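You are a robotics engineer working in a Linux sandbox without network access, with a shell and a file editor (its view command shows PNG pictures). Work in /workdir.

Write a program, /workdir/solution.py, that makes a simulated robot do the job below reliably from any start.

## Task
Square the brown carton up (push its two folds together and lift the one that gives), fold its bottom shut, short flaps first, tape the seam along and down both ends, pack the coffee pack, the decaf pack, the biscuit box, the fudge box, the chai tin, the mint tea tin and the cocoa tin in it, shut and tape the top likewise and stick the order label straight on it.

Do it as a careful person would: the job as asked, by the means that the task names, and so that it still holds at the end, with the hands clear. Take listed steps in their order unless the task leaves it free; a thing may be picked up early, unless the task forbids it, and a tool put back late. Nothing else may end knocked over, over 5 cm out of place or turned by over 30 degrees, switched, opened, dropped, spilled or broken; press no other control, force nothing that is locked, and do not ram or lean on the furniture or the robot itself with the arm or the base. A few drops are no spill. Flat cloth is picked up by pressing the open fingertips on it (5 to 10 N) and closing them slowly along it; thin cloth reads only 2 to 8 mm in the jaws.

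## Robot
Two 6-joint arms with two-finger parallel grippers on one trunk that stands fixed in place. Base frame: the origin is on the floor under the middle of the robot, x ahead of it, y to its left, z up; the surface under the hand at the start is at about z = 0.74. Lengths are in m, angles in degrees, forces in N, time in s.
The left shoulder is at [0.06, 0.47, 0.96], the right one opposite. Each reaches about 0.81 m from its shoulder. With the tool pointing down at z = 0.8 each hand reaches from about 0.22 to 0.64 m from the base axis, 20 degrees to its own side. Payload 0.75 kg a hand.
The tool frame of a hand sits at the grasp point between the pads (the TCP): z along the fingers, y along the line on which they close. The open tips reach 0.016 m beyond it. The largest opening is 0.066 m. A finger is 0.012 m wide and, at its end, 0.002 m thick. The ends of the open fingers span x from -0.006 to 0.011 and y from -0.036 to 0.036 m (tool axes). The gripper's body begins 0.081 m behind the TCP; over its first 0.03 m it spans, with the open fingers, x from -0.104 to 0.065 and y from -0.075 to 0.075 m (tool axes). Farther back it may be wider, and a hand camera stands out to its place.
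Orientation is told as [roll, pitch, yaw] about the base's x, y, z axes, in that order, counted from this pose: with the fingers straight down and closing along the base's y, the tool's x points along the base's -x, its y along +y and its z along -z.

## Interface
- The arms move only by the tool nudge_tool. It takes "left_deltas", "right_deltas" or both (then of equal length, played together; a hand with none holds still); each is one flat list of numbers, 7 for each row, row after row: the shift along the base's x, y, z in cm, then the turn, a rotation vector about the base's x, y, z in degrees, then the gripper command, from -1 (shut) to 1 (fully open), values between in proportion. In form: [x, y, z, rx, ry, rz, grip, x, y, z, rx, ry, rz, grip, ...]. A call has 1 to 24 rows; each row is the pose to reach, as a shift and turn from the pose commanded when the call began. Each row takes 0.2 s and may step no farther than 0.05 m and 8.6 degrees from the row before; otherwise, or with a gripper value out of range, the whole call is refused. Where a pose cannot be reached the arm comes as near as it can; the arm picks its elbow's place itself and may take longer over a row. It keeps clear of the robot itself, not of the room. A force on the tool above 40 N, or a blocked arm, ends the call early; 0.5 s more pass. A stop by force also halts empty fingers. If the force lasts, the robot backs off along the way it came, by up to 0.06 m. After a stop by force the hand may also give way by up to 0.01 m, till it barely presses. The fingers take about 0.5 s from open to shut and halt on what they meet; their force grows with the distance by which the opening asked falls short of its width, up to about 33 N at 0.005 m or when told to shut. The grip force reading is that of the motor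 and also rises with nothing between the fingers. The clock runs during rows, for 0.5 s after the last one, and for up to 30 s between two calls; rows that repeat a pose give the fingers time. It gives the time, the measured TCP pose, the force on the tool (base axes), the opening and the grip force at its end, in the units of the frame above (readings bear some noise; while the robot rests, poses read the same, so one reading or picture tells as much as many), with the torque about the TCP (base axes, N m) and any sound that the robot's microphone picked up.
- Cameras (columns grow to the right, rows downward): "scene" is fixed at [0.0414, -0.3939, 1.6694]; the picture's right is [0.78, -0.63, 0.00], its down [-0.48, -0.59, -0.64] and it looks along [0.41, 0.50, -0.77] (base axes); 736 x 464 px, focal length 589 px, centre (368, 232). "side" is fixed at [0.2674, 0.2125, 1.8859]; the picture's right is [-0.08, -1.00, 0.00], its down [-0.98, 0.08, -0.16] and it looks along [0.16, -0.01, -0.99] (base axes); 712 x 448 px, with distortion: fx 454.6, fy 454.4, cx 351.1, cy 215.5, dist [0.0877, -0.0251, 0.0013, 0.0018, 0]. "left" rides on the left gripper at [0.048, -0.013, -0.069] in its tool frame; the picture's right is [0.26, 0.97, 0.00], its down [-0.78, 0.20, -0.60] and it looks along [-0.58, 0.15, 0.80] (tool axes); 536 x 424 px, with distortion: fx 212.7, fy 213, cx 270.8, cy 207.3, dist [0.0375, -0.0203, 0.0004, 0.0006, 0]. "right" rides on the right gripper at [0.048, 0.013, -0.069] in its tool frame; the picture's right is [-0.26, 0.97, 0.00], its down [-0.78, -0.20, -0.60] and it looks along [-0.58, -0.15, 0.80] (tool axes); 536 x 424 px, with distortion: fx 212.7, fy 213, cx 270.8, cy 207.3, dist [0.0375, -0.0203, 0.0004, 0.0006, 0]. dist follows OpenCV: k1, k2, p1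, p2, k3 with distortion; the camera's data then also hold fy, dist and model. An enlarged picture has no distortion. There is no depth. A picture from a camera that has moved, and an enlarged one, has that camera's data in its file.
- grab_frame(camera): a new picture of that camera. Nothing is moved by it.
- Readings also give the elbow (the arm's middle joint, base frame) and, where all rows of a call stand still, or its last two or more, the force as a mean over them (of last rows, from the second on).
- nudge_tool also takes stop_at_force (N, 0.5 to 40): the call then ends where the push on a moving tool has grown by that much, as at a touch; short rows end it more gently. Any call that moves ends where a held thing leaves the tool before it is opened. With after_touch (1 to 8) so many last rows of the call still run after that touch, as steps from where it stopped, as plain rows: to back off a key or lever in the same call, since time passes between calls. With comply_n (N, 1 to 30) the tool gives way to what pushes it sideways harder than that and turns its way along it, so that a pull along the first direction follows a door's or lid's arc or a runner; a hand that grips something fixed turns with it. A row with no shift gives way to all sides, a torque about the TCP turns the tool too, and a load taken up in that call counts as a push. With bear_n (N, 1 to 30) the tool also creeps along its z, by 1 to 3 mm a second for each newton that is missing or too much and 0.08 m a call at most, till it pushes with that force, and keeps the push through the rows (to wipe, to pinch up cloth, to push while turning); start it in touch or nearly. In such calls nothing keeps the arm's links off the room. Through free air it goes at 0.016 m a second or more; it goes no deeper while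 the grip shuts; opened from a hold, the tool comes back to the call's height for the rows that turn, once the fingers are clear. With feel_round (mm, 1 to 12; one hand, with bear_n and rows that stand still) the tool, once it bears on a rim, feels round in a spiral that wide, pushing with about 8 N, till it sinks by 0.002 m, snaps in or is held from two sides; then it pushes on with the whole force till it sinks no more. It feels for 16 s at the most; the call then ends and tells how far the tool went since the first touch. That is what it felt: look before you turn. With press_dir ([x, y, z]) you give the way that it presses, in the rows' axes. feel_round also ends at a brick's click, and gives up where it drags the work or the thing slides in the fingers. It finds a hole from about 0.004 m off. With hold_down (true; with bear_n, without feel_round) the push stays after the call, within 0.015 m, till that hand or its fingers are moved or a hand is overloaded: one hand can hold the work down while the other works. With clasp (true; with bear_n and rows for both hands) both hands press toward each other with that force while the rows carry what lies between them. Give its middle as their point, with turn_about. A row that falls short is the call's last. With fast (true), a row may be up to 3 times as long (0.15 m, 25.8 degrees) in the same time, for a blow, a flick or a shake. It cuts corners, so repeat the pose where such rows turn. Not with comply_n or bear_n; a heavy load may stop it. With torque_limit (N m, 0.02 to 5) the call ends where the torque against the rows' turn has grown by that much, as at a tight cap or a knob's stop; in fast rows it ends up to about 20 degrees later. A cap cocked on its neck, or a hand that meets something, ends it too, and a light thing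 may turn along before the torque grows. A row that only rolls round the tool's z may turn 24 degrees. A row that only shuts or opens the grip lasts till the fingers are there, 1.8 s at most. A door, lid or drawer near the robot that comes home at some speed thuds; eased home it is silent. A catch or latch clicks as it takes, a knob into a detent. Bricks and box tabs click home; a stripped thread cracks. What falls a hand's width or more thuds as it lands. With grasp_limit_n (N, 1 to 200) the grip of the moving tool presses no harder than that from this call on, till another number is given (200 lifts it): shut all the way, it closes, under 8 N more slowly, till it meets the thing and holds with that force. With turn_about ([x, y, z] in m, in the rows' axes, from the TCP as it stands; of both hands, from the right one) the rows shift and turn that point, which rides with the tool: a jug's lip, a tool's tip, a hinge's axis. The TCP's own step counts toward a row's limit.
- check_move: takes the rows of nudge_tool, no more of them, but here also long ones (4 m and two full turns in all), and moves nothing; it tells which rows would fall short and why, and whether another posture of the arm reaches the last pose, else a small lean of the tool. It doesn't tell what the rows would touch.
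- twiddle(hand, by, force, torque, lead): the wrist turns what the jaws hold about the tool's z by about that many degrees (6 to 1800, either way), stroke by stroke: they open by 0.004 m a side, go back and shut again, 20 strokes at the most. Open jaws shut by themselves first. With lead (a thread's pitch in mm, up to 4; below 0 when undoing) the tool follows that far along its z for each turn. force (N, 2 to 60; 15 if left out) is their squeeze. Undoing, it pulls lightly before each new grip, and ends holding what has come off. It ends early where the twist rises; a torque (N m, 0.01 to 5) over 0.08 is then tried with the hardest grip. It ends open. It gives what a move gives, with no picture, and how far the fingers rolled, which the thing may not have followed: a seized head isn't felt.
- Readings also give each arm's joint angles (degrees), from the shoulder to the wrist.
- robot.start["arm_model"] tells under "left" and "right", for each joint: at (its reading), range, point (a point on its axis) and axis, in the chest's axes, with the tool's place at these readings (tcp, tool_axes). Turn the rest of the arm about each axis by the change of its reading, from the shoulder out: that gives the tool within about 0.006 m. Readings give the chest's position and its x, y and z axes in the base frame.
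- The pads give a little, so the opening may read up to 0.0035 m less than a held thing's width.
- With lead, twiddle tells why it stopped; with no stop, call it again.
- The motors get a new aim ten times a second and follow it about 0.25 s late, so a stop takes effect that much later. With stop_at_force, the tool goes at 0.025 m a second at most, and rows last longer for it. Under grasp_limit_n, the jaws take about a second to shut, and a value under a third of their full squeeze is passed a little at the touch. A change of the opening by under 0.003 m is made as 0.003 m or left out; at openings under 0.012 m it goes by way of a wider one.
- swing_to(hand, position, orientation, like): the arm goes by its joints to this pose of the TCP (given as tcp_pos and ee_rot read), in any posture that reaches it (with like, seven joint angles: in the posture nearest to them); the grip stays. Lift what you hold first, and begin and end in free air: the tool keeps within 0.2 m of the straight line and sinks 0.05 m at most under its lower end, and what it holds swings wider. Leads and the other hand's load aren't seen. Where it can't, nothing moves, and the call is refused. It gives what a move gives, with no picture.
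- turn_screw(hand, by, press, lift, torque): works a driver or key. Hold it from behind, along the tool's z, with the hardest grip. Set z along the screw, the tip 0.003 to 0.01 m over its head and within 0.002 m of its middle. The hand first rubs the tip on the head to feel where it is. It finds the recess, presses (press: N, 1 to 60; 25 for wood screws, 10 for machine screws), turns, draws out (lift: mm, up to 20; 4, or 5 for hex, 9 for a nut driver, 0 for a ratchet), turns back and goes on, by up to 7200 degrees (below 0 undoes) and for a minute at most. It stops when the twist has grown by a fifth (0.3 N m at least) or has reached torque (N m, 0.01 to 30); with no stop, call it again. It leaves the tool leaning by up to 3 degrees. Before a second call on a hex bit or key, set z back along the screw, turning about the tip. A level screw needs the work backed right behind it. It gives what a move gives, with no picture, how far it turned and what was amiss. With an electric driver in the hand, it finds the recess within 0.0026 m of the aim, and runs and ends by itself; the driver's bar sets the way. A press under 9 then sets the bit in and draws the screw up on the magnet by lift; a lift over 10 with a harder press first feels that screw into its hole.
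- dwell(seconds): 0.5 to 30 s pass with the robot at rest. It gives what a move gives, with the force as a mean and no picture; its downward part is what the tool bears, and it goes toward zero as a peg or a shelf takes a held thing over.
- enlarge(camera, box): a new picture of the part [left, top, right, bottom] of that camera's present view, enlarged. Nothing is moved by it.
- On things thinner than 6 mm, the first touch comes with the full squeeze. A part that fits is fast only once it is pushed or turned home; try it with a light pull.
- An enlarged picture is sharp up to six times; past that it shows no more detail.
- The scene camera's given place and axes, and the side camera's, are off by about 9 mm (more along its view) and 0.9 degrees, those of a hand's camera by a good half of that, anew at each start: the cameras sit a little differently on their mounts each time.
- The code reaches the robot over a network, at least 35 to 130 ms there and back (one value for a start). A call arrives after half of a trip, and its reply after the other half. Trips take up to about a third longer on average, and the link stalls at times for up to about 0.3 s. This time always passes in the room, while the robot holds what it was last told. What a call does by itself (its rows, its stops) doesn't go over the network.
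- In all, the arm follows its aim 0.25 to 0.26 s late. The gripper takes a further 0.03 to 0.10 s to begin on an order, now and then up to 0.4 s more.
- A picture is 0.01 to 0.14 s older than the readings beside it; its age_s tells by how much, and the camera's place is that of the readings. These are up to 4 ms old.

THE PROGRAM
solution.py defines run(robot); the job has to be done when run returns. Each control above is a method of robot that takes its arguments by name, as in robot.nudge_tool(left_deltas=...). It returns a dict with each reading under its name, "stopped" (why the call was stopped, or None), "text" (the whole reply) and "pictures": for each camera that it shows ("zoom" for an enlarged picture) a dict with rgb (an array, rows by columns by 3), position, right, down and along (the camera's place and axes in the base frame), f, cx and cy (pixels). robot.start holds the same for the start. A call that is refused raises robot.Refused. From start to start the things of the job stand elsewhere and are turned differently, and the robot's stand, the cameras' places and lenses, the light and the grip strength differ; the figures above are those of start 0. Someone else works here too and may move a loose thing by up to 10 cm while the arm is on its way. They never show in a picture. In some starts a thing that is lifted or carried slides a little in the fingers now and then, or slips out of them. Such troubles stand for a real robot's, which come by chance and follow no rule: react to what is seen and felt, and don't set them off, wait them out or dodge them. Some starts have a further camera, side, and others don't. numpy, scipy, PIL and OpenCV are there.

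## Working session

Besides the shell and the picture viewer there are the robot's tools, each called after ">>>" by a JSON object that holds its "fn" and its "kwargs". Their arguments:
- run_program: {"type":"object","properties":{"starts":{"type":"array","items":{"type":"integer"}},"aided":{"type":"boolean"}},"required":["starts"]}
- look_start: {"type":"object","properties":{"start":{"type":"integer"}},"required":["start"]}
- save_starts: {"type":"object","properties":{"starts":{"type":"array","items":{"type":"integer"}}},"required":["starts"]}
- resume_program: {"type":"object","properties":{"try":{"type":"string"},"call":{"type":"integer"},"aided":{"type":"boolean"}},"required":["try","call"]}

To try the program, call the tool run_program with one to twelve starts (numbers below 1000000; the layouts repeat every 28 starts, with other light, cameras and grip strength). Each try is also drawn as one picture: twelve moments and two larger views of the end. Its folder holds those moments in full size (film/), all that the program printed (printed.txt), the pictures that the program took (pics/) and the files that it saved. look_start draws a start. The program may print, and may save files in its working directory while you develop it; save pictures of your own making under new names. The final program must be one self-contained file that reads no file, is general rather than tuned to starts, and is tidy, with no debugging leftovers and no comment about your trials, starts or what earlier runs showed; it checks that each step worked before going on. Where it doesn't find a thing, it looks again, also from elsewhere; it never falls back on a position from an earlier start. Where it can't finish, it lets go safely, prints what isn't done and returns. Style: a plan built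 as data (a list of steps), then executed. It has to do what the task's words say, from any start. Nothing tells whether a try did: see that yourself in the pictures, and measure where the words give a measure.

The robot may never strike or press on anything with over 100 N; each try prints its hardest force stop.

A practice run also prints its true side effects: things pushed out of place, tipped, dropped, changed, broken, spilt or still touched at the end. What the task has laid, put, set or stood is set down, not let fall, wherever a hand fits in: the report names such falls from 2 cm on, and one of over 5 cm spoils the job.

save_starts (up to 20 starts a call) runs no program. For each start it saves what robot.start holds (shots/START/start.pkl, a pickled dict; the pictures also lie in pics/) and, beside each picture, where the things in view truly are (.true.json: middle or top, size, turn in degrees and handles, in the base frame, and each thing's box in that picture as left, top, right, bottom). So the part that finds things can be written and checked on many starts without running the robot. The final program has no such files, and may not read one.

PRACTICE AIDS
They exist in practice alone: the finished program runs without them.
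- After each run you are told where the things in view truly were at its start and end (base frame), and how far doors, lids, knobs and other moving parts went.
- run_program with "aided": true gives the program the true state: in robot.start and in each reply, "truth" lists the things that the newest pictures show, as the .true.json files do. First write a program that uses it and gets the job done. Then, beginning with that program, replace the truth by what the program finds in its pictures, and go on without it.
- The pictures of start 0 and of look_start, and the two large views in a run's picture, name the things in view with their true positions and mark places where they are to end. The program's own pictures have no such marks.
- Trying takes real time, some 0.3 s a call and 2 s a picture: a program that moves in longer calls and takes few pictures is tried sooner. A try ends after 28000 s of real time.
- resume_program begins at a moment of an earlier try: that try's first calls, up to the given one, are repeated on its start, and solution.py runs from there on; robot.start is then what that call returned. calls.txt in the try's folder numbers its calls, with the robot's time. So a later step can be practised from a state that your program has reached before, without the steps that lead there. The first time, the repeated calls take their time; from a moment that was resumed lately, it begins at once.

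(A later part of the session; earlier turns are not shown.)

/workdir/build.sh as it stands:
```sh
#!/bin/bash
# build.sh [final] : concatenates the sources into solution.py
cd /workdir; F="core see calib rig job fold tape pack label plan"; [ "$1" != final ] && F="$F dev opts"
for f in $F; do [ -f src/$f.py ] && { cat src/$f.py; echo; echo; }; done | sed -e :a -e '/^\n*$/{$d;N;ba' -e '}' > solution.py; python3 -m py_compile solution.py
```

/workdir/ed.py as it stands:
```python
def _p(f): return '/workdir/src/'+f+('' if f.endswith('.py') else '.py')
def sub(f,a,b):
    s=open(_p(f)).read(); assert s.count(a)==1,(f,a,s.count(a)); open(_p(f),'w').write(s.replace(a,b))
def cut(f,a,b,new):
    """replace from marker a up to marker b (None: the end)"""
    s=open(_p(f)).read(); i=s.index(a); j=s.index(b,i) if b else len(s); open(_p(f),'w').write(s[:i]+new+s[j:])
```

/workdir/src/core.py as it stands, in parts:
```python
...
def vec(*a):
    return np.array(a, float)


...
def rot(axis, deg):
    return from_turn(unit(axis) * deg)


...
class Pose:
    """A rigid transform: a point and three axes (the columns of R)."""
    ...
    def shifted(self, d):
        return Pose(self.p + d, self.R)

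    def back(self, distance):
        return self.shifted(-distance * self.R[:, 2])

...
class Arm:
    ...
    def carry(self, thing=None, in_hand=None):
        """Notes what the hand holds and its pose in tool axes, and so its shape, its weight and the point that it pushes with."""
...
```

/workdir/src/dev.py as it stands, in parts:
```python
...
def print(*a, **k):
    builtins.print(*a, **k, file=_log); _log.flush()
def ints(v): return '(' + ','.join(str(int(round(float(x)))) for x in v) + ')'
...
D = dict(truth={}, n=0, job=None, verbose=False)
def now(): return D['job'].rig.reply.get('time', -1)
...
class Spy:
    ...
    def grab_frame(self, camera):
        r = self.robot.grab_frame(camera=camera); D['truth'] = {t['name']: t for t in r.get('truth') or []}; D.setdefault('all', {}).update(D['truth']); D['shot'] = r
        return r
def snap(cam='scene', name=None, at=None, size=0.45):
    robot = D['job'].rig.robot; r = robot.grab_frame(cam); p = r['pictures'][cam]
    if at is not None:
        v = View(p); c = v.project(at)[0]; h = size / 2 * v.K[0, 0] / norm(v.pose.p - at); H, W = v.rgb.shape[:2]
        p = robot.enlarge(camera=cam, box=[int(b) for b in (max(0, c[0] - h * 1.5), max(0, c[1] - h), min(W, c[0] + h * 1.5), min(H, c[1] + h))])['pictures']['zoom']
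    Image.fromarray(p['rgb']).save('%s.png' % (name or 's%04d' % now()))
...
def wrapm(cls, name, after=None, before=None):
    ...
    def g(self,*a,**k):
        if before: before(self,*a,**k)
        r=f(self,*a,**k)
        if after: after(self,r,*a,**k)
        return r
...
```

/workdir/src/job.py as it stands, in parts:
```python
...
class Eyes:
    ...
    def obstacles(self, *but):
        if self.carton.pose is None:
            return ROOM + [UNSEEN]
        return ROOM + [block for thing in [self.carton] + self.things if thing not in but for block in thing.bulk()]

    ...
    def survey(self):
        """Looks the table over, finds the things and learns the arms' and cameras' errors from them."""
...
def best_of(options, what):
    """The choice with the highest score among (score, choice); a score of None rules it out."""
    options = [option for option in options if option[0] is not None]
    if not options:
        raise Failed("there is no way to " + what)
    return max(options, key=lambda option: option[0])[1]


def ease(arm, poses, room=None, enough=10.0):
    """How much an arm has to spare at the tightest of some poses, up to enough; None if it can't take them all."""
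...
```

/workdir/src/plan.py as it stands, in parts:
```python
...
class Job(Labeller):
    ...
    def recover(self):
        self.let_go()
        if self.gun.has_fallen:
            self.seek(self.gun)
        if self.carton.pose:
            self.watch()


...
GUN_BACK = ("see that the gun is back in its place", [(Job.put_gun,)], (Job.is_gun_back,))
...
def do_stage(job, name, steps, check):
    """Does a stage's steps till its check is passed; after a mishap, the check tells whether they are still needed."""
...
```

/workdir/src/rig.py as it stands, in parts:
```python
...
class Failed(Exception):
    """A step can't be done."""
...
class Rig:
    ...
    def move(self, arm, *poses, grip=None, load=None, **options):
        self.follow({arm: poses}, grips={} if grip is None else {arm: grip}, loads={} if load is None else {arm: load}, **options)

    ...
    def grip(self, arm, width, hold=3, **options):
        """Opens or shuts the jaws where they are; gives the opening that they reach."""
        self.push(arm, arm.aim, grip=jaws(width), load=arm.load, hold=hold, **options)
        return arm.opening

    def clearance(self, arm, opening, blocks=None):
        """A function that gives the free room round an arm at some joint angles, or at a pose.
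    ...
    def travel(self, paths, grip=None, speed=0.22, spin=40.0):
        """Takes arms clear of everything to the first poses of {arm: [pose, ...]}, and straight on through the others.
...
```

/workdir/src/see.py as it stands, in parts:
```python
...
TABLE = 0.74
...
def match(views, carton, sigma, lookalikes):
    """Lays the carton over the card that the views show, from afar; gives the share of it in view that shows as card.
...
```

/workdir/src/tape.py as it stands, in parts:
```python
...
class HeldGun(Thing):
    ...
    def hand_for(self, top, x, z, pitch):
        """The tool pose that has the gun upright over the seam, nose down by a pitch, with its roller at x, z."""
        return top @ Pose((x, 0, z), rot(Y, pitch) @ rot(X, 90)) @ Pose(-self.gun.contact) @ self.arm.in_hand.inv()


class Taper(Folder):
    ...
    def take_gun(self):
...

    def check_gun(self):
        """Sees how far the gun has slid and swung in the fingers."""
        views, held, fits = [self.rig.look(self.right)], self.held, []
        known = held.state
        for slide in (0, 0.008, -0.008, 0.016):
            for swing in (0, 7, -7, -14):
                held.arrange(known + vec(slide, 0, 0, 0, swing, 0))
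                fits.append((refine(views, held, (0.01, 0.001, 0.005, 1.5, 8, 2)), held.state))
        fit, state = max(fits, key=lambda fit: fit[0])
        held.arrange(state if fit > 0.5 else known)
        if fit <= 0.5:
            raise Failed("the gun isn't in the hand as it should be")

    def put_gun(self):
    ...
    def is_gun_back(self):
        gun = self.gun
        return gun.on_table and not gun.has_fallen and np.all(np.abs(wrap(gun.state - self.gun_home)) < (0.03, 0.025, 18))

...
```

```bash
cd /workdir; for s in 0 1 2 3; do echo == $s; grep -v "check t=\|confirm True\|set down\|watch t=" runs/188_start$s/log.txt | cut -c1-200; done; ls runs/188_start1/*.png
```

```text
== 0
   pick_out True q0.97 orde(-7,-1,-90)
   pick_out True q0.93 coff(-6,2,0)
    tape(-6,0,0) orde(-7,-1,-90) coff(-6,2,0) deca(-6,1,0) bisc(-6,1,0) fudg(-6,0,0) chai(-6,2,1) mint(-6,2,0) coco(-6,2,1) est (442,31,747) y-0 sh2 U(0,0,0,0) | err(-8,1,0) -0.0 up(10,0,0) phi2 
DROP roll 58 z 0.103
   pick_out True q0.95 tape(-7,0,1)
   recovered t=115
   gun t=115 true ('(476,-348,769)', 25, 0) est (469,-348,769) 26 False home (458,-326,10)
STAGE True
   gun t=148 true ('(461,-324,769)', 10, 0) est (455,-324,769) 11 False home (458,-326,10)
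DROP roll 84 z 0.112
Traceback (most recent call last):
  File "solution.py", line 2380, in run
    if 'experiment' in globals(): return experiment(job)
                                         ~~~~~~~~~~^^^^^
  File "solution.py", line 2414, in experiment
    rig.travel({right:[P]},speed=0.15,spin=30)
    ~~~~~~~~~~^^^^^^^^^^^^^^^^^^^^^^^^^^^^^^^^
  File "solution.py", line 985, in travel
    raise Failed("the %s hand has no free way" % blocked[0].name)
<run_path>.Failed: the right hand has no free way

== 1
   pick_out True q0.97 orde(-1,1,-90)
   pick_out True q0.90 coff(0,1,0)
    tape(0,2,0) orde(-1,1,-90) coff(0,1,0) deca(0,2,0) bisc(0,2,-1) fudg(1,2,0) chai(1,2,-1) mint(2,2,1) coco(0,2,0) est (426,-48,747) y11 sh2 U(0,0,0,0) | err(0,2,0) -0.6 up(10,2,0) phi2 
DROP roll 61 z 0.111
   pick_out False q0.30 tape(-2,-78,1)
   pick_out True q0.96 tape(0,4,1)
   recovered t=91
   gun t=91 true ('(468,-295,770)', 9, 1) est (468,-291,769) 10 False home (464,-374,10)
STAGE True
   gun t=131 true ('(458,-373,769)', 14, 0) est (460,-369,769) 15 False home (464,-374,10)
DROP roll 74 z 0.101
   pick_out True q0.96 tape(0,3,1)
   recovered t=162
   gun t=162 true ('(452,-360,769)', 14, 0) est (452,-357,769) 15 False home (464,-374,10)
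STAGE True
   gun t=179 true ('(458,-371,769)', 14, 0) est (460,-368,769) 14 False home (464,-374,10)
DROP roll 56 z 0.116
   pick_out True q0.94 tape(0,2,0)
   recovered t=209
   gun t=209 true ('(448,-368,769)', -2, 0) est (448,-366,769) -2 False home (464,-374,10)
STAGE True
   gun t=250 true ('(458,-373,769)', 15, 0) est (460,-370,769) 15 False home (464,-374,10)
== 2
   pick_out True q0.97 orde(-2,0,90)
   pick_out True q0.97 coff(-4,0,0)
    tape(-2,1,1) orde(-2,0,90) coff(-4,0,0) deca(-4,1,0) bisc(-4,1,1) fudg(-5,2,0) chai(-5,0,1) mint(-5,0,-1) coco(-5,1,0) est (435,-102,747) y1 sh2 U(0,0,0,0) | err(-4,1,0) 0.0 up(10,0,0) phi2 
DROP roll 63 z 0.105
   pick_out True q0.87 tape(-2,1,1)
   recovered t=88
   gun t=88 true ('(398,-374,770)', 26, 1) est (396,-373,769) 27 False home (412,-425,11)
STAGE True
   gun t=106 true ('(411,-426,769)', 10, 0) est (411,-425,769) 11 False home (412,-425,11)
DROP roll 69 z 0.119
   pick_out False q0.24 tape(-38,-83,24)
   pick_out True q0.97 tape(-2,1,1)
   recovered t=142
   gun t=142 true ('(450,-342,770)', -13, 1) est (448,-341,769) -12 False home (412,-425,11)
STAGE True
   gun t=186 true ('(413,-427,769)', 8, 0) est (413,-426,769) 9 False home (412,-425,11)
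DROP roll 84 z 0.113
   recovered t=224
   gun t=224 true ('(416,-430,769)', 9, 0) est (416,-429,769) 10 False home (412,-425,11)
STAGE True
   gun t=224 true ('(416,-430,769)', 9, 0) est (416,-429,769) 10 False home (412,-425,11)
== 3
   pick_out True q0.95 orde(5,1,89)
   pick_out True q0.92 coff(0,1,0)
    tape(2,2,1) orde(5,1,89) coff(0,1,0) deca(1,1,0) bisc(1,2,0) fudg(2,1,1) chai(1,2,-1) mint(0,1,1) coco(0,2,2) est (379,-126,747) y-3 sh2 U(0,0,0,0) | err(1,2,0) -0.1 up(10,-1,0) phi2 
DROP roll 70 z 0.095
   pick_out False q0.25 tape(-35,-63,2)
   pick_out True q0.90 tape(1,3,1)
   recovered t=93
   gun t=93 true ('(454,-410,769)', 8, 0) est (455,-407,769) 9 False home (416,-474,11)
STAGE True
   gun t=112 true ('(410,-475,769)', 11, 0) est (414,-472,769) 12 False home (416,-474,11)
DROP roll 59 z 0.103
   pick_out True q0.92 tape(3,2,0)
   recovered t=145
   gun t=145 true ('(452,-426,769)', -26, 0) est (455,-424,769) -26 False home (416,-474,11)
STAGE True
   gun t=185 true ('(411,-476,769)', 11, 0) est (416,-473,769) 12 False home (416,-474,11)
DROP roll 74 z 0.113
   pick_out True q0.92 tape(1,2,1)
   recovered t=219
   gun t=219 true ('(416,-457,769)', 13, 0) est (417,-455,769) 14 False home (416,-474,11)
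STAGE True
   gun t=236 true ('(409,-474,769)', 11, 0) est (414,-471,769) 12 False home (416,-474,11)
runs/188_start1/film.png
runs/188_start1/s0090.png
runs/188_start1/s0130.png
runs/188_start1/s0162.png
runs/188_start1/s0179.png
runs/188_start1/s0209.png
runs/188_start1/s0249.png
```

```bash
cd /workdir; cat > src/opts.py <<'EOF'
STOP=None; MOST_FAILS=6; D["verbose"]=0
def gl(job):
    snap('scene',None,vec(0.42,-0.33,0.78),0.45)
    job.rig.robot.grab_frame('scene'); t=D['truth'].get('red tape gun'); g=job.gun
    print('   gun t=%.0f true'%now(),t and (ints(1000*np.array(t['centre'])),round(t['yaw']),round(t['tilt'])),'est',ints(1000*(g.pose@(0.029*Z))),round(g.state[2]),g.upright,'home',ints(job.gun_home*vec(1000,1000,1)))
def experiment(job):
    job.survey(); rig,right=job.rig,job.right
    dice=np.random.default_rng(int(1e4*job.gun_home[0]))
    for k in range(3):
        job.take_gun(); opts=[]
        for _ in range(200):
            pitch=dice.uniform(15,30); x,y,yaw=dice.uniform(0.52,0.62),dice.uniform(-0.42,-0.25),dice.uniform(-30,20)
            P=job.held.hand_for(Pose((x,y,TABLE),rot(Z,yaw)),0,0.014,pitch)
            sc=ease(right,[P.shifted(0.08*Z),P,P.back(0.07)]) and ease(right,[P.shifted(0.08*Z)],rig.clearance(right,0.03)) and ease(right,[P],rig.clearance(right,0.05,job.obstacles()))
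            if sc and sc>5: opts.append((sc-pitch/3,P))
        P=best_of(opts,'drop')
        print('DROP')
        rig.travel({right:[P.shifted(0.08*Z),P]},speed=0.15,spin=30)
        try:
            right.weight=0; rig.grip(right,0.04); rig.move(right,right.aim.back(0.07))
        except Failed as e: print(e)
        job.recover(); gl(job)
        print('STAGE',do_stage(job,*GUN_BACK)); gl(job)
wrapm(Taper,'lay_gun',lambda j,r:gl(j))
EOF
./build.sh
```

```text
(no output)
```

>>> {"fn": "run_program", "kwargs": {"starts": [0,1,2], "aided": true}}

```text
start 0: the program ran to its end; ended at 314 s after 163 calls; force stops 0; side effects: none; picture: runs/189_start0/film.png
truly, at the start (base frame, m): brown carton middle [0.45, 0.115, 0.742], turned -90.0 degrees; coffee pack middle [0.34, 0.4, 0.757], turned 113.0 degrees; brown carton inside top [0.405, 0.115, 0.828], turned -90.0 degrees; decaf pack middle [0.501, 0.296, 0.757], turned -92.0 degrees; biscuit box middle [0.618, 0.315, 0.755], turned -50.0 degrees; fudge box middle [0.638, 0.139, 0.754], turned 56.0 degrees; chai tin middle [0.518, 0.513, 0.758], turned -165.0 degrees; mint tea tin middle [0.341, 0.506, 0.758], turned -32.0 degrees; cocoa tin middle [0.457, 0.405, 0.758], turned -176.0 degrees; order label middle [0.695, -0.27, 0.815], turned -90.0 degrees; brown carton back bottom flap middle [0.356, -0.055, 0.752], turned to 0.0 degrees (shut 90.0, open 0.0); brown carton front bottom flap middle [0.356, 0.115, 0.742], turned to 0.0 degrees (shut 90.0, open 0.0); brown carton left bottom flap middle [0.36, 0.15, 0.749], turned to 0.0 degrees (shut 90.0, open 0.0); brown carton back wall middle [0.45, -0.055, 0.752], turned to 178.0 degrees (shut 90.0, open 0.0); brown carton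 left wall middle [0.45, 0.15, 0.749], turned to 2.0 degrees (shut 90.0, open 0.0); brown carton right wall middle [0.45, -0.09, 0.745], turned to 2.0 degrees (shut 90.0, open 0.0)
truly, at the end (base frame, m): brown carton middle [0.45, 0.115, 0.742], turned -90.0 degrees; coffee pack middle [0.34, 0.4, 0.757], turned 113.0 degrees; brown carton inside top [0.405, 0.115, 0.828], turned -90.0 degrees; decaf pack middle [0.501, 0.296, 0.757], turned -92.0 degrees; biscuit box middle [0.618, 0.315, 0.755], turned -50.0 degrees; fudge box middle [0.638, 0.139, 0.754], turned 56.0 degrees; chai tin middle [0.518, 0.513, 0.758], turned -165.0 degrees; mint tea tin middle [0.341, 0.506, 0.758], turned -32.0 degrees; cocoa tin middle [0.457, 0.405, 0.758], turned -176.0 degrees; order label middle [0.695, -0.27, 0.815], turned -90.0 degrees; red tape gun middle [0.461, -0.326, 0.769], turned 10.0 degrees; brown carton left wall middle [0.45, 0.15, 0.749], turned to 2.0 degrees (shut 90.0, open 0.0); brown carton left bottom flap middle [0.36, 0.15, 0.749], turned to 0.0 degrees (shut 90.0, open 0.0); brown carton right bottom flap middle [0.36, -0.09, 0.745], turned to -0.0 degrees (shut 90.0, open 0.0); brown carton right wall middle [0.45, -0.09, 0.745], turned to 2.0 degrees (shut 90.0, open 0.0); brown carton back bottom flap middle [0.356, -0.055, 0.752], turned to 0.0 degrees (shut 90.0, open 0.0)
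truly, parts that move: brown carton back bottom flap turns from 90 (shut) to 0 (open) degrees: 0 at the start, 0 to 0 on the way, 0 at the end; brown carton front bottom flap turns from 90 (shut) to 0 (open) degrees: 0 at the start, 0 to 0 on the way, 0 at the end; brown carton left bottom flap turns from 90 (shut) to 0 (open) degrees: 0 at the start, 0 to 0 on the way, 0 at the end; brown carton back wall turns from 90 (shut) to 0 (open) degrees: 178 at the start, 178 to 178 on the way, 178 at the end; brown carton left wall turns from 90 (shut) to 0 (open) degrees: 2 at the start, 2 to 2 on the way, 2 at the end; brown carton right wall turns from 90 (shut) to 0 (open) degrees: 2 at the start, 2 to 2 on the way, 2 at the end; brown carton back top flap turns from 90 (shut) to 0 (open) degrees: 0 at the start, 0 to 0 on the way, 0 at the end; brown carton front top flap turns from 90 (shut) to 0 (open) degrees: 0 at the start, 0 to 0 on the way, 0 at the end

start 1: the program ran to its end; ended at 175 s after 122 calls; force stops 0; side effects: tp gun is still touched; picture: runs/189_start1/film.png
truly, at the start (base frame, m): brown carton middle [0.408, 0.033, 0.742], turned -78.0 degrees; coffee pack middle [0.328, 0.335, 0.757], turned 0.0 degrees; brown carton inside top [0.365, 0.023, 0.828], turned -78.0 degrees; decaf pack middle [0.347, 0.465, 0.757], turned 122.0 degrees; biscuit box middle [0.499, 0.283, 0.755], turned 96.0 degrees; fudge box middle [0.666, 0.375, 0.754], turned 103.0 degrees; chai tin middle [0.64, 0.279, 0.758], turned -71.0 degrees; mint tea tin middle [0.449, 0.468, 0.758], turned 162.0 degrees; cocoa tin middle [0.361, 0.208, 0.758], turned -166.0 degrees; order label middle [0.73, -0.256, 0.815], turned -62.0 degrees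; brown carton front bottom flap middle [0.316, 0.013, 0.742], turned to 0.0 degrees (shut 90.0, open 0.0); brown carton back bottom flap middle [0.352, -0.153, 0.752], turned to 0.0 degrees (shut 90.0, open 0.0); brown carton left bottom flap middle [0.313, 0.048, 0.749], turned to 0.0 degrees (shut 90.0, open 0.0); brown carton back wall middle [0.443, -0.133, 0.752], turned to 178.0 degrees (shut 90.0, open 0.0); brown carton left wall middle [0.401, 0.067, 0.749], turned to 2.0 degrees (shut 90.0, open 0.0); brown carton front top flap middle [0.5, 0.052, 0.742], turned to 0.0 degrees (shut 90.0, open 0.0)
truly, at the end (base frame, m): coffee pack middle [0.328, 0.335, 0.757], turned 0.0 degrees; brown carton inside top [0.365, 0.023, 0.828], turned -78.0 degrees; decaf pack middle [0.347, 0.465, 0.757], turned 122.0 degrees; biscuit box middle [0.499, 0.283, 0.755], turned 96.0 degrees; fudge box middle [0.666, 0.375, 0.754], turned 103.0 degrees; chai tin middle [0.64, 0.279, 0.758], turned -71.0 degrees; mint tea tin middle [0.449, 0.468, 0.758], turned 162.0 degrees; cocoa tin middle [0.361, 0.208, 0.758], turned -166.0 degrees; order label middle [0.73, -0.256, 0.815], turned -62.0 degrees; red tape gun middle [0.498, -0.395, 0.873], turned 10.0 degrees; brown carton right bottom flap middle [0.363, -0.186, 0.745], turned to -0.0 degrees (shut 90.0, open 0.0); brown carton right wall middle [0.451, -0.168, 0.745], turned to 2.0 degrees (shut 90.0, open 0.0); brown carton back bottom flap middle [0.352, -0.153, 0.752], turned to 0.0 degrees (shut 90.0, open 0.0); brown carton back wall middle [0.443, -0.133, 0.752], turned to 178.0 degrees (shut 90.0, open 0.0); brown carton right top flap middle [0.539, -0.149, 0.745], turned to -0.0 degrees (shut 90.0, open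 0.0); brown carton back top flap middle [0.535, -0.114, 0.752], turned to 0.0 degrees (shut 90.0, open 0.0)
truly, parts that move: brown carton front bottom flap turns from 90 (shut) to 0 (open) degrees: 0 at the start, 0 to 0 on the way, 0 at the end; brown carton back bottom flap turns from 90 (shut) to 0 (open) degrees: 0 at the start, 0 to 0 on the way, 0 at the end; brown carton left bottom flap turns from 90 (shut) to 0 (open) degrees: 0 at the start, 0 to 0 on the way, 0 at the end; brown carton back wall turns from 90 (shut) to 0 (open) degrees: 178 at the start, 178 to 178 on the way, 178 at the end; brown carton left wall turns from 90 (shut) to 0 (open) degrees: 2 at the start, 2 to 2 on the way, 2 at the end; brown carton front top flap turns from 90 (shut) to 0 (open) degrees: 0 at the start, 0 to 0 on the way, 0 at the end; brown carton back top flap turns from 90 (shut) to 0 (open) degrees: 0 at the start, 0 to 0 on the way, 0 at the end; brown carton left top flap turns from 90 (shut) to 0 (open) degrees: 0 at the start, 0 to 0 on the way, 0 at the end

start 2: the program ran to its end; ended at 138 s after 84 calls; force stops 0; side effects: tp gun is still touched; picture: runs/189_start2/film.png
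truly, at the start (base frame, m): brown carton middle [0.438, -0.018, 0.742], turned -89.0 degrees; coffee pack middle [0.412, 0.181, 0.757], turned 102.0 degrees; brown carton inside top [0.394, -0.018, 0.828], turned -89.0 degrees; decaf pack middle [0.637, 0.222, 0.757], turned 70.0 degrees; biscuit box middle [0.528, 0.225, 0.755], turned -124.0 degrees; fudge box middle [0.63, 0.378, 0.754], turned -68.0 degrees; chai tin middle [0.314, 0.175, 0.758], turned 170.0 degrees; mint tea tin middle [0.36, 0.369, 0.758], turned 5.0 degrees; cocoa tin middle [0.479, 0.333, 0.758], turned -6.0 degrees; order label middle [0.686, -0.296, 0.815], turned -106.0 degrees; brown carton left bottom flap middle [0.348, 0.017, 0.749], turned to 0.0 degrees (shut 90.0, open 0.0); brown carton front bottom flap middle [0.344, -0.019, 0.742], turned to 0.0 degrees (shut 90.0, open 0.0); brown carton left wall middle [0.438, 0.018, 0.749], turned to 2.0 degrees (shut 90.0, open 0.0); brown carton back bottom flap middle [0.346, -0.188, 0.752], turned to 0.0 degrees (shut 90.0, open 0.0); brown carton back wall middle [0.44, -0.187, 0.752], turned to 178.0 degrees (shut 90.0, open 0.0); brown carton left top flap middle [0.528, 0.019, 0.749], turned to 0.0 degrees (shut 90.0, open 0.0)
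truly, at the end (base frame, m): brown carton middle [0.463, -0.017, 0.742], turned -107.0 degrees; coffee pack middle [0.412, 0.181, 0.757], turned 102.0 degrees; brown carton inside top [0.421, -0.003, 0.828], turned -107.0 degrees; decaf pack middle [0.637, 0.222, 0.757], turned 70.0 degrees; biscuit box middle [0.528, 0.225, 0.755], turned -124.0 degrees; fudge box middle [0.63, 0.378, 0.754], turned -68.0 degrees; chai tin middle [0.314, 0.175, 0.758], turned 170.0 degrees; mint tea tin middle [0.36, 0.369, 0.758], turned 5.0 degrees; cocoa tin middle [0.479, 0.333, 0.758], turned -6.0 degrees; order label middle [0.686, -0.296, 0.815], turned -106.0 degrees; red tape gun middle [0.192, -0.579, 1.015], turned -108.0 degrees; brown carton left bottom flap middle [0.387, 0.043, 0.749], turned to 0.0 degrees (shut 90.0, open 0.0); brown carton left wall middle [0.473, 0.017, 0.749], turned to 2.0 degrees (shut 90.0, open 0.0); brown carton right bottom flap middle [0.317, -0.186, 0.745], turned to -0.0 degrees (shut 90.0, open 0.0); brown carton front bottom flap middle [0.373, 0.011, 0.742], turned to -0.0 degrees (shut 90.0, open 0.0); brown carton right wall middle [0.403, -0.213, 0.745], turned to 2.0 degrees (shut 90.0, open 0.0)
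truly, parts that move: brown carton left bottom flap turns from 90 (shut) to 0 (open) degrees: 0 at the start, 0 to 0 on the way, 0 at the end; brown carton front bottom flap turns from 90 (shut) to 0 (open) degrees: 0 at the start, 0 to 0 on the way, -0 at the end; brown carton left wall turns from 90 (shut) to 0 (open) degrees: 2 at the start, 2 to 2 on the way, 2 at the end; brown carton back bottom flap turns from 90 (shut) to 0 (open) degrees: 0 at the start, 0 to 0 on the way, 0 at the end; brown carton back wall turns from 90 (shut) to 0 (open) degrees: 178 at the start, 178 to 178 on the way, 178 at the end; brown carton left top flap turns from 90 (shut) to 0 (open) degrees: 0 at the start, 0 to 0 on the way, 0 at the end; brown carton front top flap turns from 90 (shut) to 0 (open) degrees: 0 at the start, 0 to 0 on the way, 0 at the end; brown carton back top flap turns from 90 (shut) to 0 (open) degrees: 0 at the start, 0 to 0.4 on the way, 0.4 at the end
```

```bash
cd /workdir; for s in 0 1 2; do echo == $s; grep -v "check t=\|confirm True\|set down\|watch t=" runs/189_start$s/log.txt | tail -n +4| cut -c1-200; done
```

```text
== 0
DROP
   recovered t=134
   gun t=134 true ('(465,-324,769)', 10, 0) est (459,-323,769) 11 False home (458,-327,10)
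STAGE True
   gun t=134 true ('(465,-324,769)', 10, 0) est (459,-323,769) 11 False home (458,-327,10)
DROP
   recovered t=222
   gun t=222 true ('(465,-325,769)', 10, 0) est (460,-325,769) 11 False home (458,-327,10)
STAGE True
   gun t=222 true ('(465,-325,769)', 10, 0) est (460,-325,769) 11 False home (458,-327,10)
DROP
   recovered t=312
   gun t=312 true ('(461,-326,769)', 10, 0) est (455,-326,769) 11 False home (458,-327,10)
STAGE True
   gun t=312 true ('(461,-326,769)', 10, 0) est (455,-326,769) 11 False home (458,-327,10)
== 1
DROP
   recovered t=97
   gun t=97 true ('(456,-375,769)', 14, 0) est (459,-371,769) 14 False home (464,-374,10)
STAGE True
   gun t=97 true ('(456,-375,769)', 14, 0) est (459,-371,769) 14 False home (464,-374,10)
DROP
   recovered t=143
   gun t=143 true ('(458,-372,769)', 14, 0) est (461,-368,769) 15 False home (464,-374,10)
STAGE True
   gun t=143 true ('(458,-372,769)', 14, 0) est (461,-368,769) 15 False home (464,-374,10)
DROP
Traceback (most recent call last):
  File "solution.py", line 2380, in run
    if 'experiment' in globals(): return experiment(job)
                                         ~~~~~~~~~~^^^^^
  File "solution.py", line 2419, in experiment
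    job.recover(); gl(job)
    ~~~~~~~~~~~^^
  File "solution.py", line 2253, in g
    r=f(self,*a,**k)
  File "solution.py", line 2122, in recover
    self.let_go()
    ~~~~~~~~~~~^^
  File "solution.py", line 2119, in let_go
    self.put_gun()
    ~~~~~~~~~~~~^^
  File "solution.py", line 1662, in put_gun
    self.check_gun()
    ~~~~~~~~~~~~~~^^
  File "solution.py", line 2253, in g
    r=f(self,*a,**k)
  File "solution.py", line 1649, in check_gun
    raise Failed("the gun isn't in the hand as it should be")
<run_path>.Failed: the gun isn't in the hand as it should be

== 2
DROP
   recovered t=96
   gun t=96 true ('(415,-429,769)', 10, 0) est (415,-427,769) 10 False home (412,-425,10)
STAGE True
   gun t=96 true ('(415,-429,769)', 10, 0) est (415,-427,769) 10 False home (412,-425,10)
DROP
  >> t=137.9 right hand out of reach, approached as far as the arm can: row 4 (row 4: the arm would meet the robot's body; short by 0.018 m and 6.0 degrees)
Traceback (most recent call last):
  File "solution.py", line 2380, in run
    if 'experiment' in globals(): return experiment(job)
                                         ~~~~~~~~~~^^^^^
  File "solution.py", line 2419, in experiment
    job.recover(); gl(job)
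    ~~~~~~~~~~~^^
  File "solution.py", line 2253, in g
    r=f(self,*a,**k)
  File "solution.py", line 2122, in recover
    self.let_go()
    ~~~~~~~~~~~^^
  File "solution.py", line 2119, in let_go
    self.put_gun()
    ~~~~~~~~~~~~^^
  File "solution.py", line 1661, in put_gun
    rig.travel({right: [over(0.06)]}, speed=0.15, spin=30)
    ~~~~~~~~~~^^^^^^^^^^^^^^^^^^^^^^^^^^^^^^^^^^^^^^^^^^^^
  File "solution.py", line 991, in travel
    self.follow({arm: [arm.chain(q)[2] for q in way[:-1]] + list(paths[arm]) for arm, way in ways.items()},
    ~~~~~~~~~~~^^^^^^^^^^^^^^^^^^^^^^^^^^^^^^^^^^^^^^^^^^^^^^^^^^^^^^^^^^^^^^^^^^^^^^^^^^^^^^^^^^^^^^^^^^^^
  File "solution.py", line 2253, in g
    r=f(self,*a,**k)
  File "solution.py", line 913, in follow
    self.play(rows, **options)
    ~~~~~~~~~^^^^^^^^^^^^^^^^^
  File "solution.py", line 2391, in _play6
    if not name or len(rows)>1 or not any(norm((r[0].p-job.carton.pose.p)[:2])<0.12 and r[0].p[2]<0.95 for r in rows[a]): return _play5(self,rows,touching,**o)
                                                                                                                                 ~~~~~~^^^^^^^^^^^^^^^^^^^^^^^^
  File "solution.py", line 2343, in _play2
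    if not n or not touching or not D.get('trace_on',lambda:True)(): return _play(self,rows,touching,**o)
                                                                            ~~~~~^^^^^^^^^^^^^^^^^^^^^^^^
  File "solution.py", line 880, in play
    self.take(self.robot.nudge_tool(**args))
    ~~~~~~~~~^^^^^^^^^^^^^^^^^^^^^^^^^^^^^^^
  File "solution.py", line 2293, in _take2
    _take(self, reply)
    ~~~~~^^^^^^^^^^^^^
  File "solution.py", line 850, in take
    raise Failed(stopped)
<run_path>.Failed: a pose was out of reach
```

```bash
cd /workdir; cat > /tmp/e.py <<'EOF'
from ed import *
sub('tape','''    def check_gun(self):
        """Sees how far the gun has slid and swung in the fingers."""
''','''    def sees_gun(self):
        """Looks how far the gun has slid and swung in the fingers; false if that can't be made out."""
''')
sub('tape','''        if fit <= 0.5:
            raise Failed("the gun isn't in the hand as it should be")
''','''        return fit > 0.5

    def check_gun(self):
        if not self.sees_gun():
            raise Failed("the gun isn't in the hand as it should be")
''')
sub('tape','''            rig.travel({right: [over(0.06)]}, speed=0.15, spin=30)
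            self.check_gun()
''','''            rig.travel({right: [over(0.06)]}, speed=0.15, spin=30)
            gun.has_fallen = not self.sees_gun()
''')
sub('tape','''        return gun.on_table and not gun.has_fallen and np.all''','''        return gun.on_table and not gun.has_fallen and np.all''')
sub('opts',"right.weight=0; rig.grip(right,0.04); rig.move(right,right.aim.back(0.07))","side=(right.aim@right.in_hand).R[:,2]; right.carry(); job.gun.on_table=job.gun.has_fallen=True; rig.grip(right,0.04); rig.move(right,right.aim.shifted(0.06*side),speed=0.2)")
sub('opts',"P.back(0.07)]","P.shifted(0.06*(P@right.in_hand).R[:,2])]")
sub('opts',"dice.uniform(-0.42,-0.25),dice.uniform(-30,20)","dice.uniform(-0.38,-0.25),dice.uniform(-10,30)")
EOF
./py /tmp/e.py; ./build.sh; sed -n '/def put_gun/,/def roll/p' src/tape.py
```

```text
    def put_gun(self):
        """Lays the gun back where it was found."""
        rig, right, gun = self.rig, self.right, self.gun
        over = lambda height: self.over_gun(gun.pose @ Pose(-self.held.state[0] * X) @ GUN_GRIP)(height)
        for _ in range(3):
            if self.is_gun_back():
                return
            if gun.on_table:
                self.take_gun()
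            gun.arrange(self.gun_home)
            rig.travel({right: [over(0.06)]}, speed=0.15, spin=30)
            gun.has_fallen = not self.sees_gun()
            rig.move(right, over(0.018), speed=0.1)
            rig.settle(right, within=0.003)
            self.set_down(right, over(0.002), 0.052)
            rig.move(right, right.aim.shifted(0.07 * Z), grip=1)
            if not self.confirm(gun, [rig.look(right)]):
                self.find(gun)
        raise Failed("the gun isn't back in its place")

    def is_gun_back(self):
        gun = self.gun
        return gun.on_table and not gun.has_fallen and np.all(np.abs(wrap(gun.state - self.gun_home)) < (0.03, 0.025, 18))

    def roll(self, way, normal=Z, force=0.0, trim=0.0):
```

>>> {"fn": "run_program", "kwargs": {"starts": [0,1], "aided": true}}

```text
start 0: the program ran to its end; ended at 482 s after 326 calls; force stops 0; side effects: none; picture: runs/190_start0/film.png
truly, at the start (base frame, m): brown carton middle [0.45, 0.115, 0.742], turned -90.0 degrees; coffee pack middle [0.34, 0.4, 0.757], turned 113.0 degrees; brown carton inside top [0.405, 0.115, 0.828], turned -90.0 degrees; decaf pack middle [0.501, 0.296, 0.757], turned -92.0 degrees; biscuit box middle [0.618, 0.315, 0.755], turned -50.0 degrees; fudge box middle [0.638, 0.139, 0.754], turned 56.0 degrees; chai tin middle [0.518, 0.513, 0.758], turned -165.0 degrees; mint tea tin middle [0.341, 0.506, 0.758], turned -32.0 degrees; cocoa tin middle [0.457, 0.405, 0.758], turned -176.0 degrees; order label middle [0.695, -0.27, 0.815], turned -90.0 degrees; brown carton back bottom flap middle [0.356, -0.055, 0.752], turned to 0.0 degrees (shut 90.0, open 0.0); brown carton front bottom flap middle [0.356, 0.115, 0.742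], turned to 0.0 degrees (shut 90.0, open 0.0); brown carton left bottom flap middle [0.36, 0.15, 0.749], turned to 0.0 degrees (shut 90.0, open 0.0); brown carton back wall middle [0.45, -0.055, 0.752], turned to 178.0 degrees (shut 90.0, open 0.0); brown carton left wall middle [0.45, 0.15, 0.749], turned to 2.0 degrees (shut 90.0, open 0.0); brown carton right wall middle [0.45, -0.09, 0.745], turned to 2.0 degrees (shut 90.0, open 0.0)
truly, at the end (base frame, m): coffee pack middle [0.34, 0.4, 0.757], turned 113.0 degrees; brown carton inside top [0.405, 0.115, 0.828], turned -90.0 degrees; decaf pack middle [0.501, 0.296, 0.757], turned -92.0 degrees; biscuit box middle [0.618, 0.315, 0.755], turned -50.0 degrees; fudge box middle [0.638, 0.139, 0.754], turned 56.0 degrees; chai tin middle [0.518, 0.513, 0.758], turned -165.0 degrees; mint tea tin middle [0.341, 0.506, 0.758], turned -32.0 degrees; cocoa tin middle [0.457, 0.405, 0.758], turned -176.0 degrees; order label middle [0.695, -0.27, 0.815], turned -90.0 degrees; red tape gun middle [0.703, -0.395, 0.768], turned 11.0 degrees; label feeder middle [0.721, -0.27, 0.777], turned -90.0 degrees; brown carton right wall middle [0.45, -0.09, 0.745], turned to 2.0 degrees (shut 90.0, open 0.0); brown carton right top flap middle [0.54, -0.09, 0.745], turned to -0.0 degrees (shut 90.0, open 0.0); brown carton left top flap middle [0.54, 0.15, 0.749], turned to 0.0 degrees (shut 90.0, open 0.0); brown carton left wall middle [0.45, 0.15, 0.749], turned to 2.0 degrees (shut 90.0, open 0.0)
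truly, parts that move: brown carton back bottom flap turns from 90 (shut) to 0 (open) degrees: 0 at the start, 0 to 0 on the way, 0 at the end; brown carton front bottom flap turns from 90 (shut) to 0 (open) degrees: 0 at the start, 0 to 0 on the way, 0 at the end; brown carton left bottom flap turns from 90 (shut) to 0 (open) degrees: 0 at the start, 0 to 0 on the way, 0 at the end; brown carton back wall turns from 90 (shut) to 0 (open) degrees: 178 at the start, 178 to 178 on the way, 178 at the end; brown carton left wall turns from 90 (shut) to 0 (open) degrees: 2 at the start, 2 to 2 on the way, 2 at the end; brown carton right wall turns from 90 (shut) to 0 (open) degrees: 2 at the start, 2 to 2 on the way, 2 at the end; brown carton back top flap turns from 90 (shut) to 0 (open) degrees: 0 at the start, 0 to 0 on the way, 0 at the end; brown carton front top flap turns from 90 (shut) to 0 (open) degrees: 0 at the start, 0 to 0 on the way, 0 at the end

start 1: the program ran to its end; ended at 301 s after 219 calls; force stops 0; side effects: none; picture: runs/190_start1/film.png
truly, at the start (base frame, m): brown carton middle [0.408, 0.033, 0.742], turned -78.0 degrees; coffee pack middle [0.328, 0.335, 0.757], turned 0.0 degrees; brown carton inside top [0.365, 0.023, 0.828], turned -78.0 degrees; decaf pack middle [0.347, 0.465, 0.757], turned 122.0 degrees; biscuit box middle [0.499, 0.283, 0.755], turned 96.0 degrees; fudge box middle [0.666, 0.375, 0.754], turned 103.0 degrees; chai tin middle [0.64, 0.279, 0.758], turned -71.0 degrees; mint tea tin middle [0.449, 0.468, 0.758], turned 162.0 degrees; cocoa tin middle [0.361, 0.208, 0.758], turned -166.0 degrees; order label middle [0.73, -0.256, 0.815], turned -62.0 degrees; brown carton front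 bottom flap middle [0.316, 0.013, 0.742], turned to 0.0 degrees (shut 90.0, open 0.0); brown carton back bottom flap middle [0.352, -0.153, 0.752], turned to 0.0 degrees (shut 90.0, open 0.0); brown carton left bottom flap middle [0.313, 0.048, 0.749], turned to 0.0 degrees (shut 90.0, open 0.0); brown carton back wall middle [0.443, -0.133, 0.752], turned to 178.0 degrees (shut 90.0, open 0.0); brown carton left wall middle [0.401, 0.067, 0.749], turned to 2.0 degrees (shut 90.0, open 0.0); brown carton front top flap middle [0.5, 0.052, 0.742], turned to 0.0 degrees (shut 90.0, open 0.0)
truly, at the end (base frame, m): coffee pack middle [0.328, 0.335, 0.757], turned 0.0 degrees; brown carton inside top [0.364, 0.023, 0.828], turned -78.0 degrees; decaf pack middle [0.347, 0.465, 0.757], turned 122.0 degrees; biscuit box middle [0.499, 0.283, 0.755], turned 96.0 degrees; fudge box middle [0.666, 0.375, 0.754], turned 103.0 degrees; chai tin middle [0.64, 0.279, 0.758], turned -71.0 degrees; mint tea tin middle [0.449, 0.468, 0.758], turned 162.0 degrees; cocoa tin middle [0.361, 0.208, 0.758], turned -166.0 degrees; order label middle [0.73, -0.256, 0.815], turned -62.0 degrees; red tape gun middle [0.34, -0.361, 0.769], turned 25.0 degrees; brown carton right bottom flap middle [0.363, -0.186, 0.745], turned to 0.0 degrees (shut 90.0, open 0.0); brown carton left wall middle [0.401, 0.067, 0.749], turned to 2.0 degrees (shut 90.0, open 0.0); brown carton back bottom flap middle [0.352, -0.153, 0.752], turned to 0.0 degrees (shut 90.0, open 0.0); brown carton right wall middle [0.451, -0.168, 0.745], turned to 2.0 degrees (shut 90.0, open 0.0); brown carton left bottom flap middle [0.313, 0.048, 0.749], turned to 0.0 degrees (shut 90.0, open 0.0); brown carton back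 wall middle [0.443, -0.133, 0.752], turned to 178.0 degrees (shut 90.0, open 0.0)
truly, parts that move: brown carton front bottom flap turns from 90 (shut) to 0 (open) degrees: 0 at the start, 0 to 0 on the way, -0 at the end; brown carton back bottom flap turns from 90 (shut) to 0 (open) degrees: 0 at the start, 0 to 0 on the way, 0 at the end; brown carton left bottom flap turns from 90 (shut) to 0 (open) degrees: 0 at the start, 0 to 0 on the way, 0 at the end; brown carton back wall turns from 90 (shut) to 0 (open) degrees: 178 at the start, 178 to 178 on the way, 178 at the end; brown carton left wall turns from 90 (shut) to 0 (open) degrees: 2 at the start, 2 to 2 on the way, 2 at the end; brown carton front top flap turns from 90 (shut) to 0 (open) degrees: 0 at the start, 0 to 0 on the way, 0 at the end; brown carton back top flap turns from 90 (shut) to 0 (open) degrees: 0 at the start, 0 to 0 on the way, 0 at the end; brown carton left top flap turns from 90 (shut) to 0 (open) degrees: 0 at the start, 0 to 0 on the way, 0 at the end
```

```bash
cd /workdir; for s in 0 1; do echo == $s; grep -v "check t=\|confirm True\|set down\|watch t=\|~~~" runs/190_start$s/log.txt | tail -n +4| cut -c1-200; done
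```

```text
== 0
DROP
   pick_out True q0.89 tape(-7,0,1)
   recovered t=103
   gun t=103 true ('(398,-411,769)', 47, 0) est (391,-411,769) 48 False home (458,-326,10)
  >> t=125.6 heard: thud / stopped in row 6 (right hand): the held thing left the tool; the commanded pose is now the measured one
see that the gun is back in its place: stopped in row 6 (right hand): the held thing left the tool; the commanded pose is now the measured one
   pick_out False q0.13 tape(59,85,-37)T7
   pick_out False q0.13 tape(-245,69,-1)T177
   pick_out False q0.13 tape(-245,69,-1)T177
   pick_out False q0.13 tape(-245,69,-1)T177
   recovered t=170
   pick_out False q0.00 tape(-245,69,-1)T177
   confirm False q0.00 tape(-245,69,-1)T177
   pick_out False q0.00 tape(-245,69,-1)T177
   pick_out False q0.00 tape(-245,69,-1)T177
   pick_out False q0.00 tape(-245,69,-1)T177
   pick_out False q0.00 tape(-245,69,-1)T177
see that the gun is back in its place: the tape gun isn't found
   pick_out False q0.00 tape(-245,69,-1)T177
   pick_out False q0.00 tape(-245,69,-1)T177
   pick_out False q0.00 tape(-245,69,-1)T177
   pick_out False q0.00 tape(-245,69,-1)T177
   recovered t=250
   pick_out False q0.00 tape(-245,69,-1)T177
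   confirm False q0.00 tape(-245,69,-1)T177
   pick_out False q0.00 tape(-245,69,-1)T177
   pick_out False q0.00 tape(-245,69,-1)T177
   pick_out False q0.00 tape(-245,69,-1)T177
   pick_out False q0.00 tape(-245,69,-1)T177
see that the gun is back in its place: the tape gun isn't found
   pick_out False q0.00 tape(-245,69,-1)T177
   pick_out False q0.00 tape(-245,69,-1)T177
   pick_out False q0.00 tape(-245,69,-1)T177
   pick_out False q0.00 tape(-245,69,-1)T177
   recovered t=330
   pick_out False q0.00 tape(-245,69,-1)T177
   confirm False q0.00 tape(-245,69,-1)T177
   pick_out False q0.00 tape(-245,69,-1)T177
   pick_out False q0.00 tape(-245,69,-1)T177
   pick_out False q0.00 tape(-245,69,-1)T177
   pick_out False q0.00 tape(-245,69,-1)T177
see that the gun is back in its place: the tape gun isn't found
   pick_out False q0.00 tape(-245,69,-1)T177
   pick_out False q0.00 tape(-245,69,-1)T177
   pick_out False q0.00 tape(-245,69,-1)T177
   pick_out False q0.00 tape(-245,69,-1)T177
   recovered t=410
   pick_out False q0.00 tape(-245,69,-1)T177
   confirm False q0.00 tape(-245,69,-1)T177
   pick_out False q0.00 tape(-245,69,-1)T177
   pick_out False q0.00 tape(-245,69,-1)T177
   pick_out False q0.00 tape(-245,69,-1)T177
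   pick_out False q0.00 tape(-245,69,-1)T177
see that the gun is back in its place: the tape gun isn't found
STAGE False
   gun t=445 true ('(703,-395,768)', 11, 177) est (458,-326,769) 10 False home (458,-326,10)
   pick_out False q0.00 tape(-245,69,-1)T177
   confirm False q0.00 tape(-245,69,-1)T177
   pick_out False q0.00 tape(-245,69,-1)T177
   pick_out False q0.00 tape(-245,69,-1)T177
   pick_out False q0.00 tape(-245,69,-1)T177
   pick_out False q0.00 tape(-245,69,-1)T177
Traceback (most recent call last):
  File "solution.py", line 2383, in run
    if 'experiment' in globals(): return experiment(job)
  File "solution.py", line 2410, in experiment
    job.take_gun(); opts=[]
  File "solution.py", line 1629, in take_gun
    self.approach(gun, lambda: ({right: [over(0.09), over(0.05)]}, None))
  File "solution.py", line 1228, in approach
    if self.stays(thing, paths):
  File "solution.py", line 1216, in stays
    self.find(thing)
  File "solution.py", line 1169, in find
    raise Failed("the %s isn't found" % thing.name)
<run_path>.Failed: the tape gun isn't found

== 1
DROP
   pick_out True q0.98 tape(-1,4,0)
   recovered t=87
   gun t=87 true ('(415,-346,769)', 15, 0) est (414,-342,769) 15 False home (464,-374,10)
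STAGE True
   gun t=127 true ('(458,-372,769)', 15, 0) est (460,-368,769) 15 False home (464,-374,10)
DROP
   pick_out False q0.28 tape(120,-7,-10)
   pick_out False q0.28 tape(120,-7,-10)
   pick_out False q0.28 tape(120,-7,-10)
   pick_out False q0.28 tape(120,-7,-10)
   recovered t=184
   gun t=184 true ('(340,-361,769)', 25, 0) est (460,-368,769) 15 False home (464,-374,10)
   pick_out False q0.00 tape(120,-7,-10)
   confirm False q0.00 tape(120,-7,-10)
   pick_out False q0.00 tape(120,-7,-10)
   pick_out False q0.00 tape(120,-7,-10)
   pick_out False q0.00 tape(120,-7,-10)
   pick_out False q0.00 tape(120,-7,-10)
see that the gun is back in its place: the tape gun isn't found
   pick_out False q0.00 tape(120,-7,-10)
   pick_out False q0.00 tape(120,-7,-10)
   pick_out False q0.00 tape(120,-7,-10)
   pick_out True q0.90 tape(-1,4,0)
   recovered t=258
see that the gun is back in its place: there is no way to reach the gun
   pick_out True q0.91 tape(-1,4,1)
   recovered t=272
see that the gun is back in its place: there is no way to reach the gun
   pick_out True q0.92 tape(-1,4,1)
   recovered t=286
see that the gun is back in its place: there is no way to reach the gun
   pick_out True q0.92 tape(-1,4,1)
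   recovered t=300
see that the gun is back in its place: there is no way to reach the gun
STAGE False
   gun t=300 true ('(340,-361,769)', 25, 0) est (339,-357,769) 26 False home (464,-374,10)
Traceback (most recent call last):
  File "solution.py", line 2383, in run
    if 'experiment' in globals(): return experiment(job)
  File "solution.py", line 2410, in experiment
    job.take_gun(); opts=[]
  File "solution.py", line 1629, in take_gun
    self.approach(gun, lambda: ({right: [over(0.09), over(0.05)]}, None))
  File "solution.py", line 1227, in approach
    paths, choice = plan()
  File "solution.py", line 1629, in <lambda>
    self.approach(gun, lambda: ({right: [over(0.09), over(0.05)]}, None))
  File "solution.py", line 1628, in <lambda>
    over = lambda height: self.over_gun(gun.pose @ GUN_GRIP)(height)
  File "solution.py", line 1602, in over_gun
    return best_of(options, "reach the gun")
  File "solution.py", line 1245, in best_of
    raise Failed("there is no way to " + what)
<run_path>.Failed: there is no way to reach the gun
```

```bash
cd /workdir; for f in runs/*/log.txt runs/182*/printed.txt; do python3 - "$f" <<'EOF'
import sys,re
f=sys.argv[1]; step=None
for l in open(f,errors='ignore'):
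    m=re.match(r'STEP (\S+) (\w+)',l)
    if m: step=m[1]+m[2]
    if 'held thing left' in l and ('>>' in l or 'printed' in f): print(f.split('/')[1],step,l.strip()[:70])
EOF
done; grep -l "take_gun" runs/*/log.txt | wc -l; grep -h "STEP.*take_gun" runs/*/log.txt | wc -l
```

```text
064_start4 None >> t=88.1 stopped in row 4 (right hand): the held thing left the tool;
099_start4 None >> t=875.3 stopped in row 4 (right hand): the held thing left the tool
106_start4 None >> t=875.2 stopped in row 4 (right hand): the held thing left the tool
131_start1 13.2pack >> t=526.5 stopped in row 6 (left hand): the held thing left the tool;
167_start12 9.2pack >> t=497.9 stopped in row 6 (left hand): the held thing left the tool;
174_start29 5.2take_gun >> t=224.4 stopped in row 4 (right hand): the held thing left the tool
174_start30 2.0square >> t=72.4 stopped in row 18 (right hand): the held thing left the tool
179_start39 7.2pack >> t=426.6 stopped in row 5 (left hand): the held thing left the tool;
179_start41 13.2pack >> t=682.6 stopped in row 3 (left hand): the held thing left the tool;
184_start46 5.3tape >> t=222.9 stopped in row 5 (right hand): the held thing left the tool
190_start0 None >> t=125.6 heard: thud / stopped in row 6 (right hand): the held thing
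182_start16 None pack the biscuit box: stopped in row 5 (left hand): the held thing lef
182_start18 None pack the biscuit box: stopped in row 5 (left hand): the held thing lef
182_start18 None shut and tape the top: stopped in row 17 (right hand): the held thing 
40
76
```

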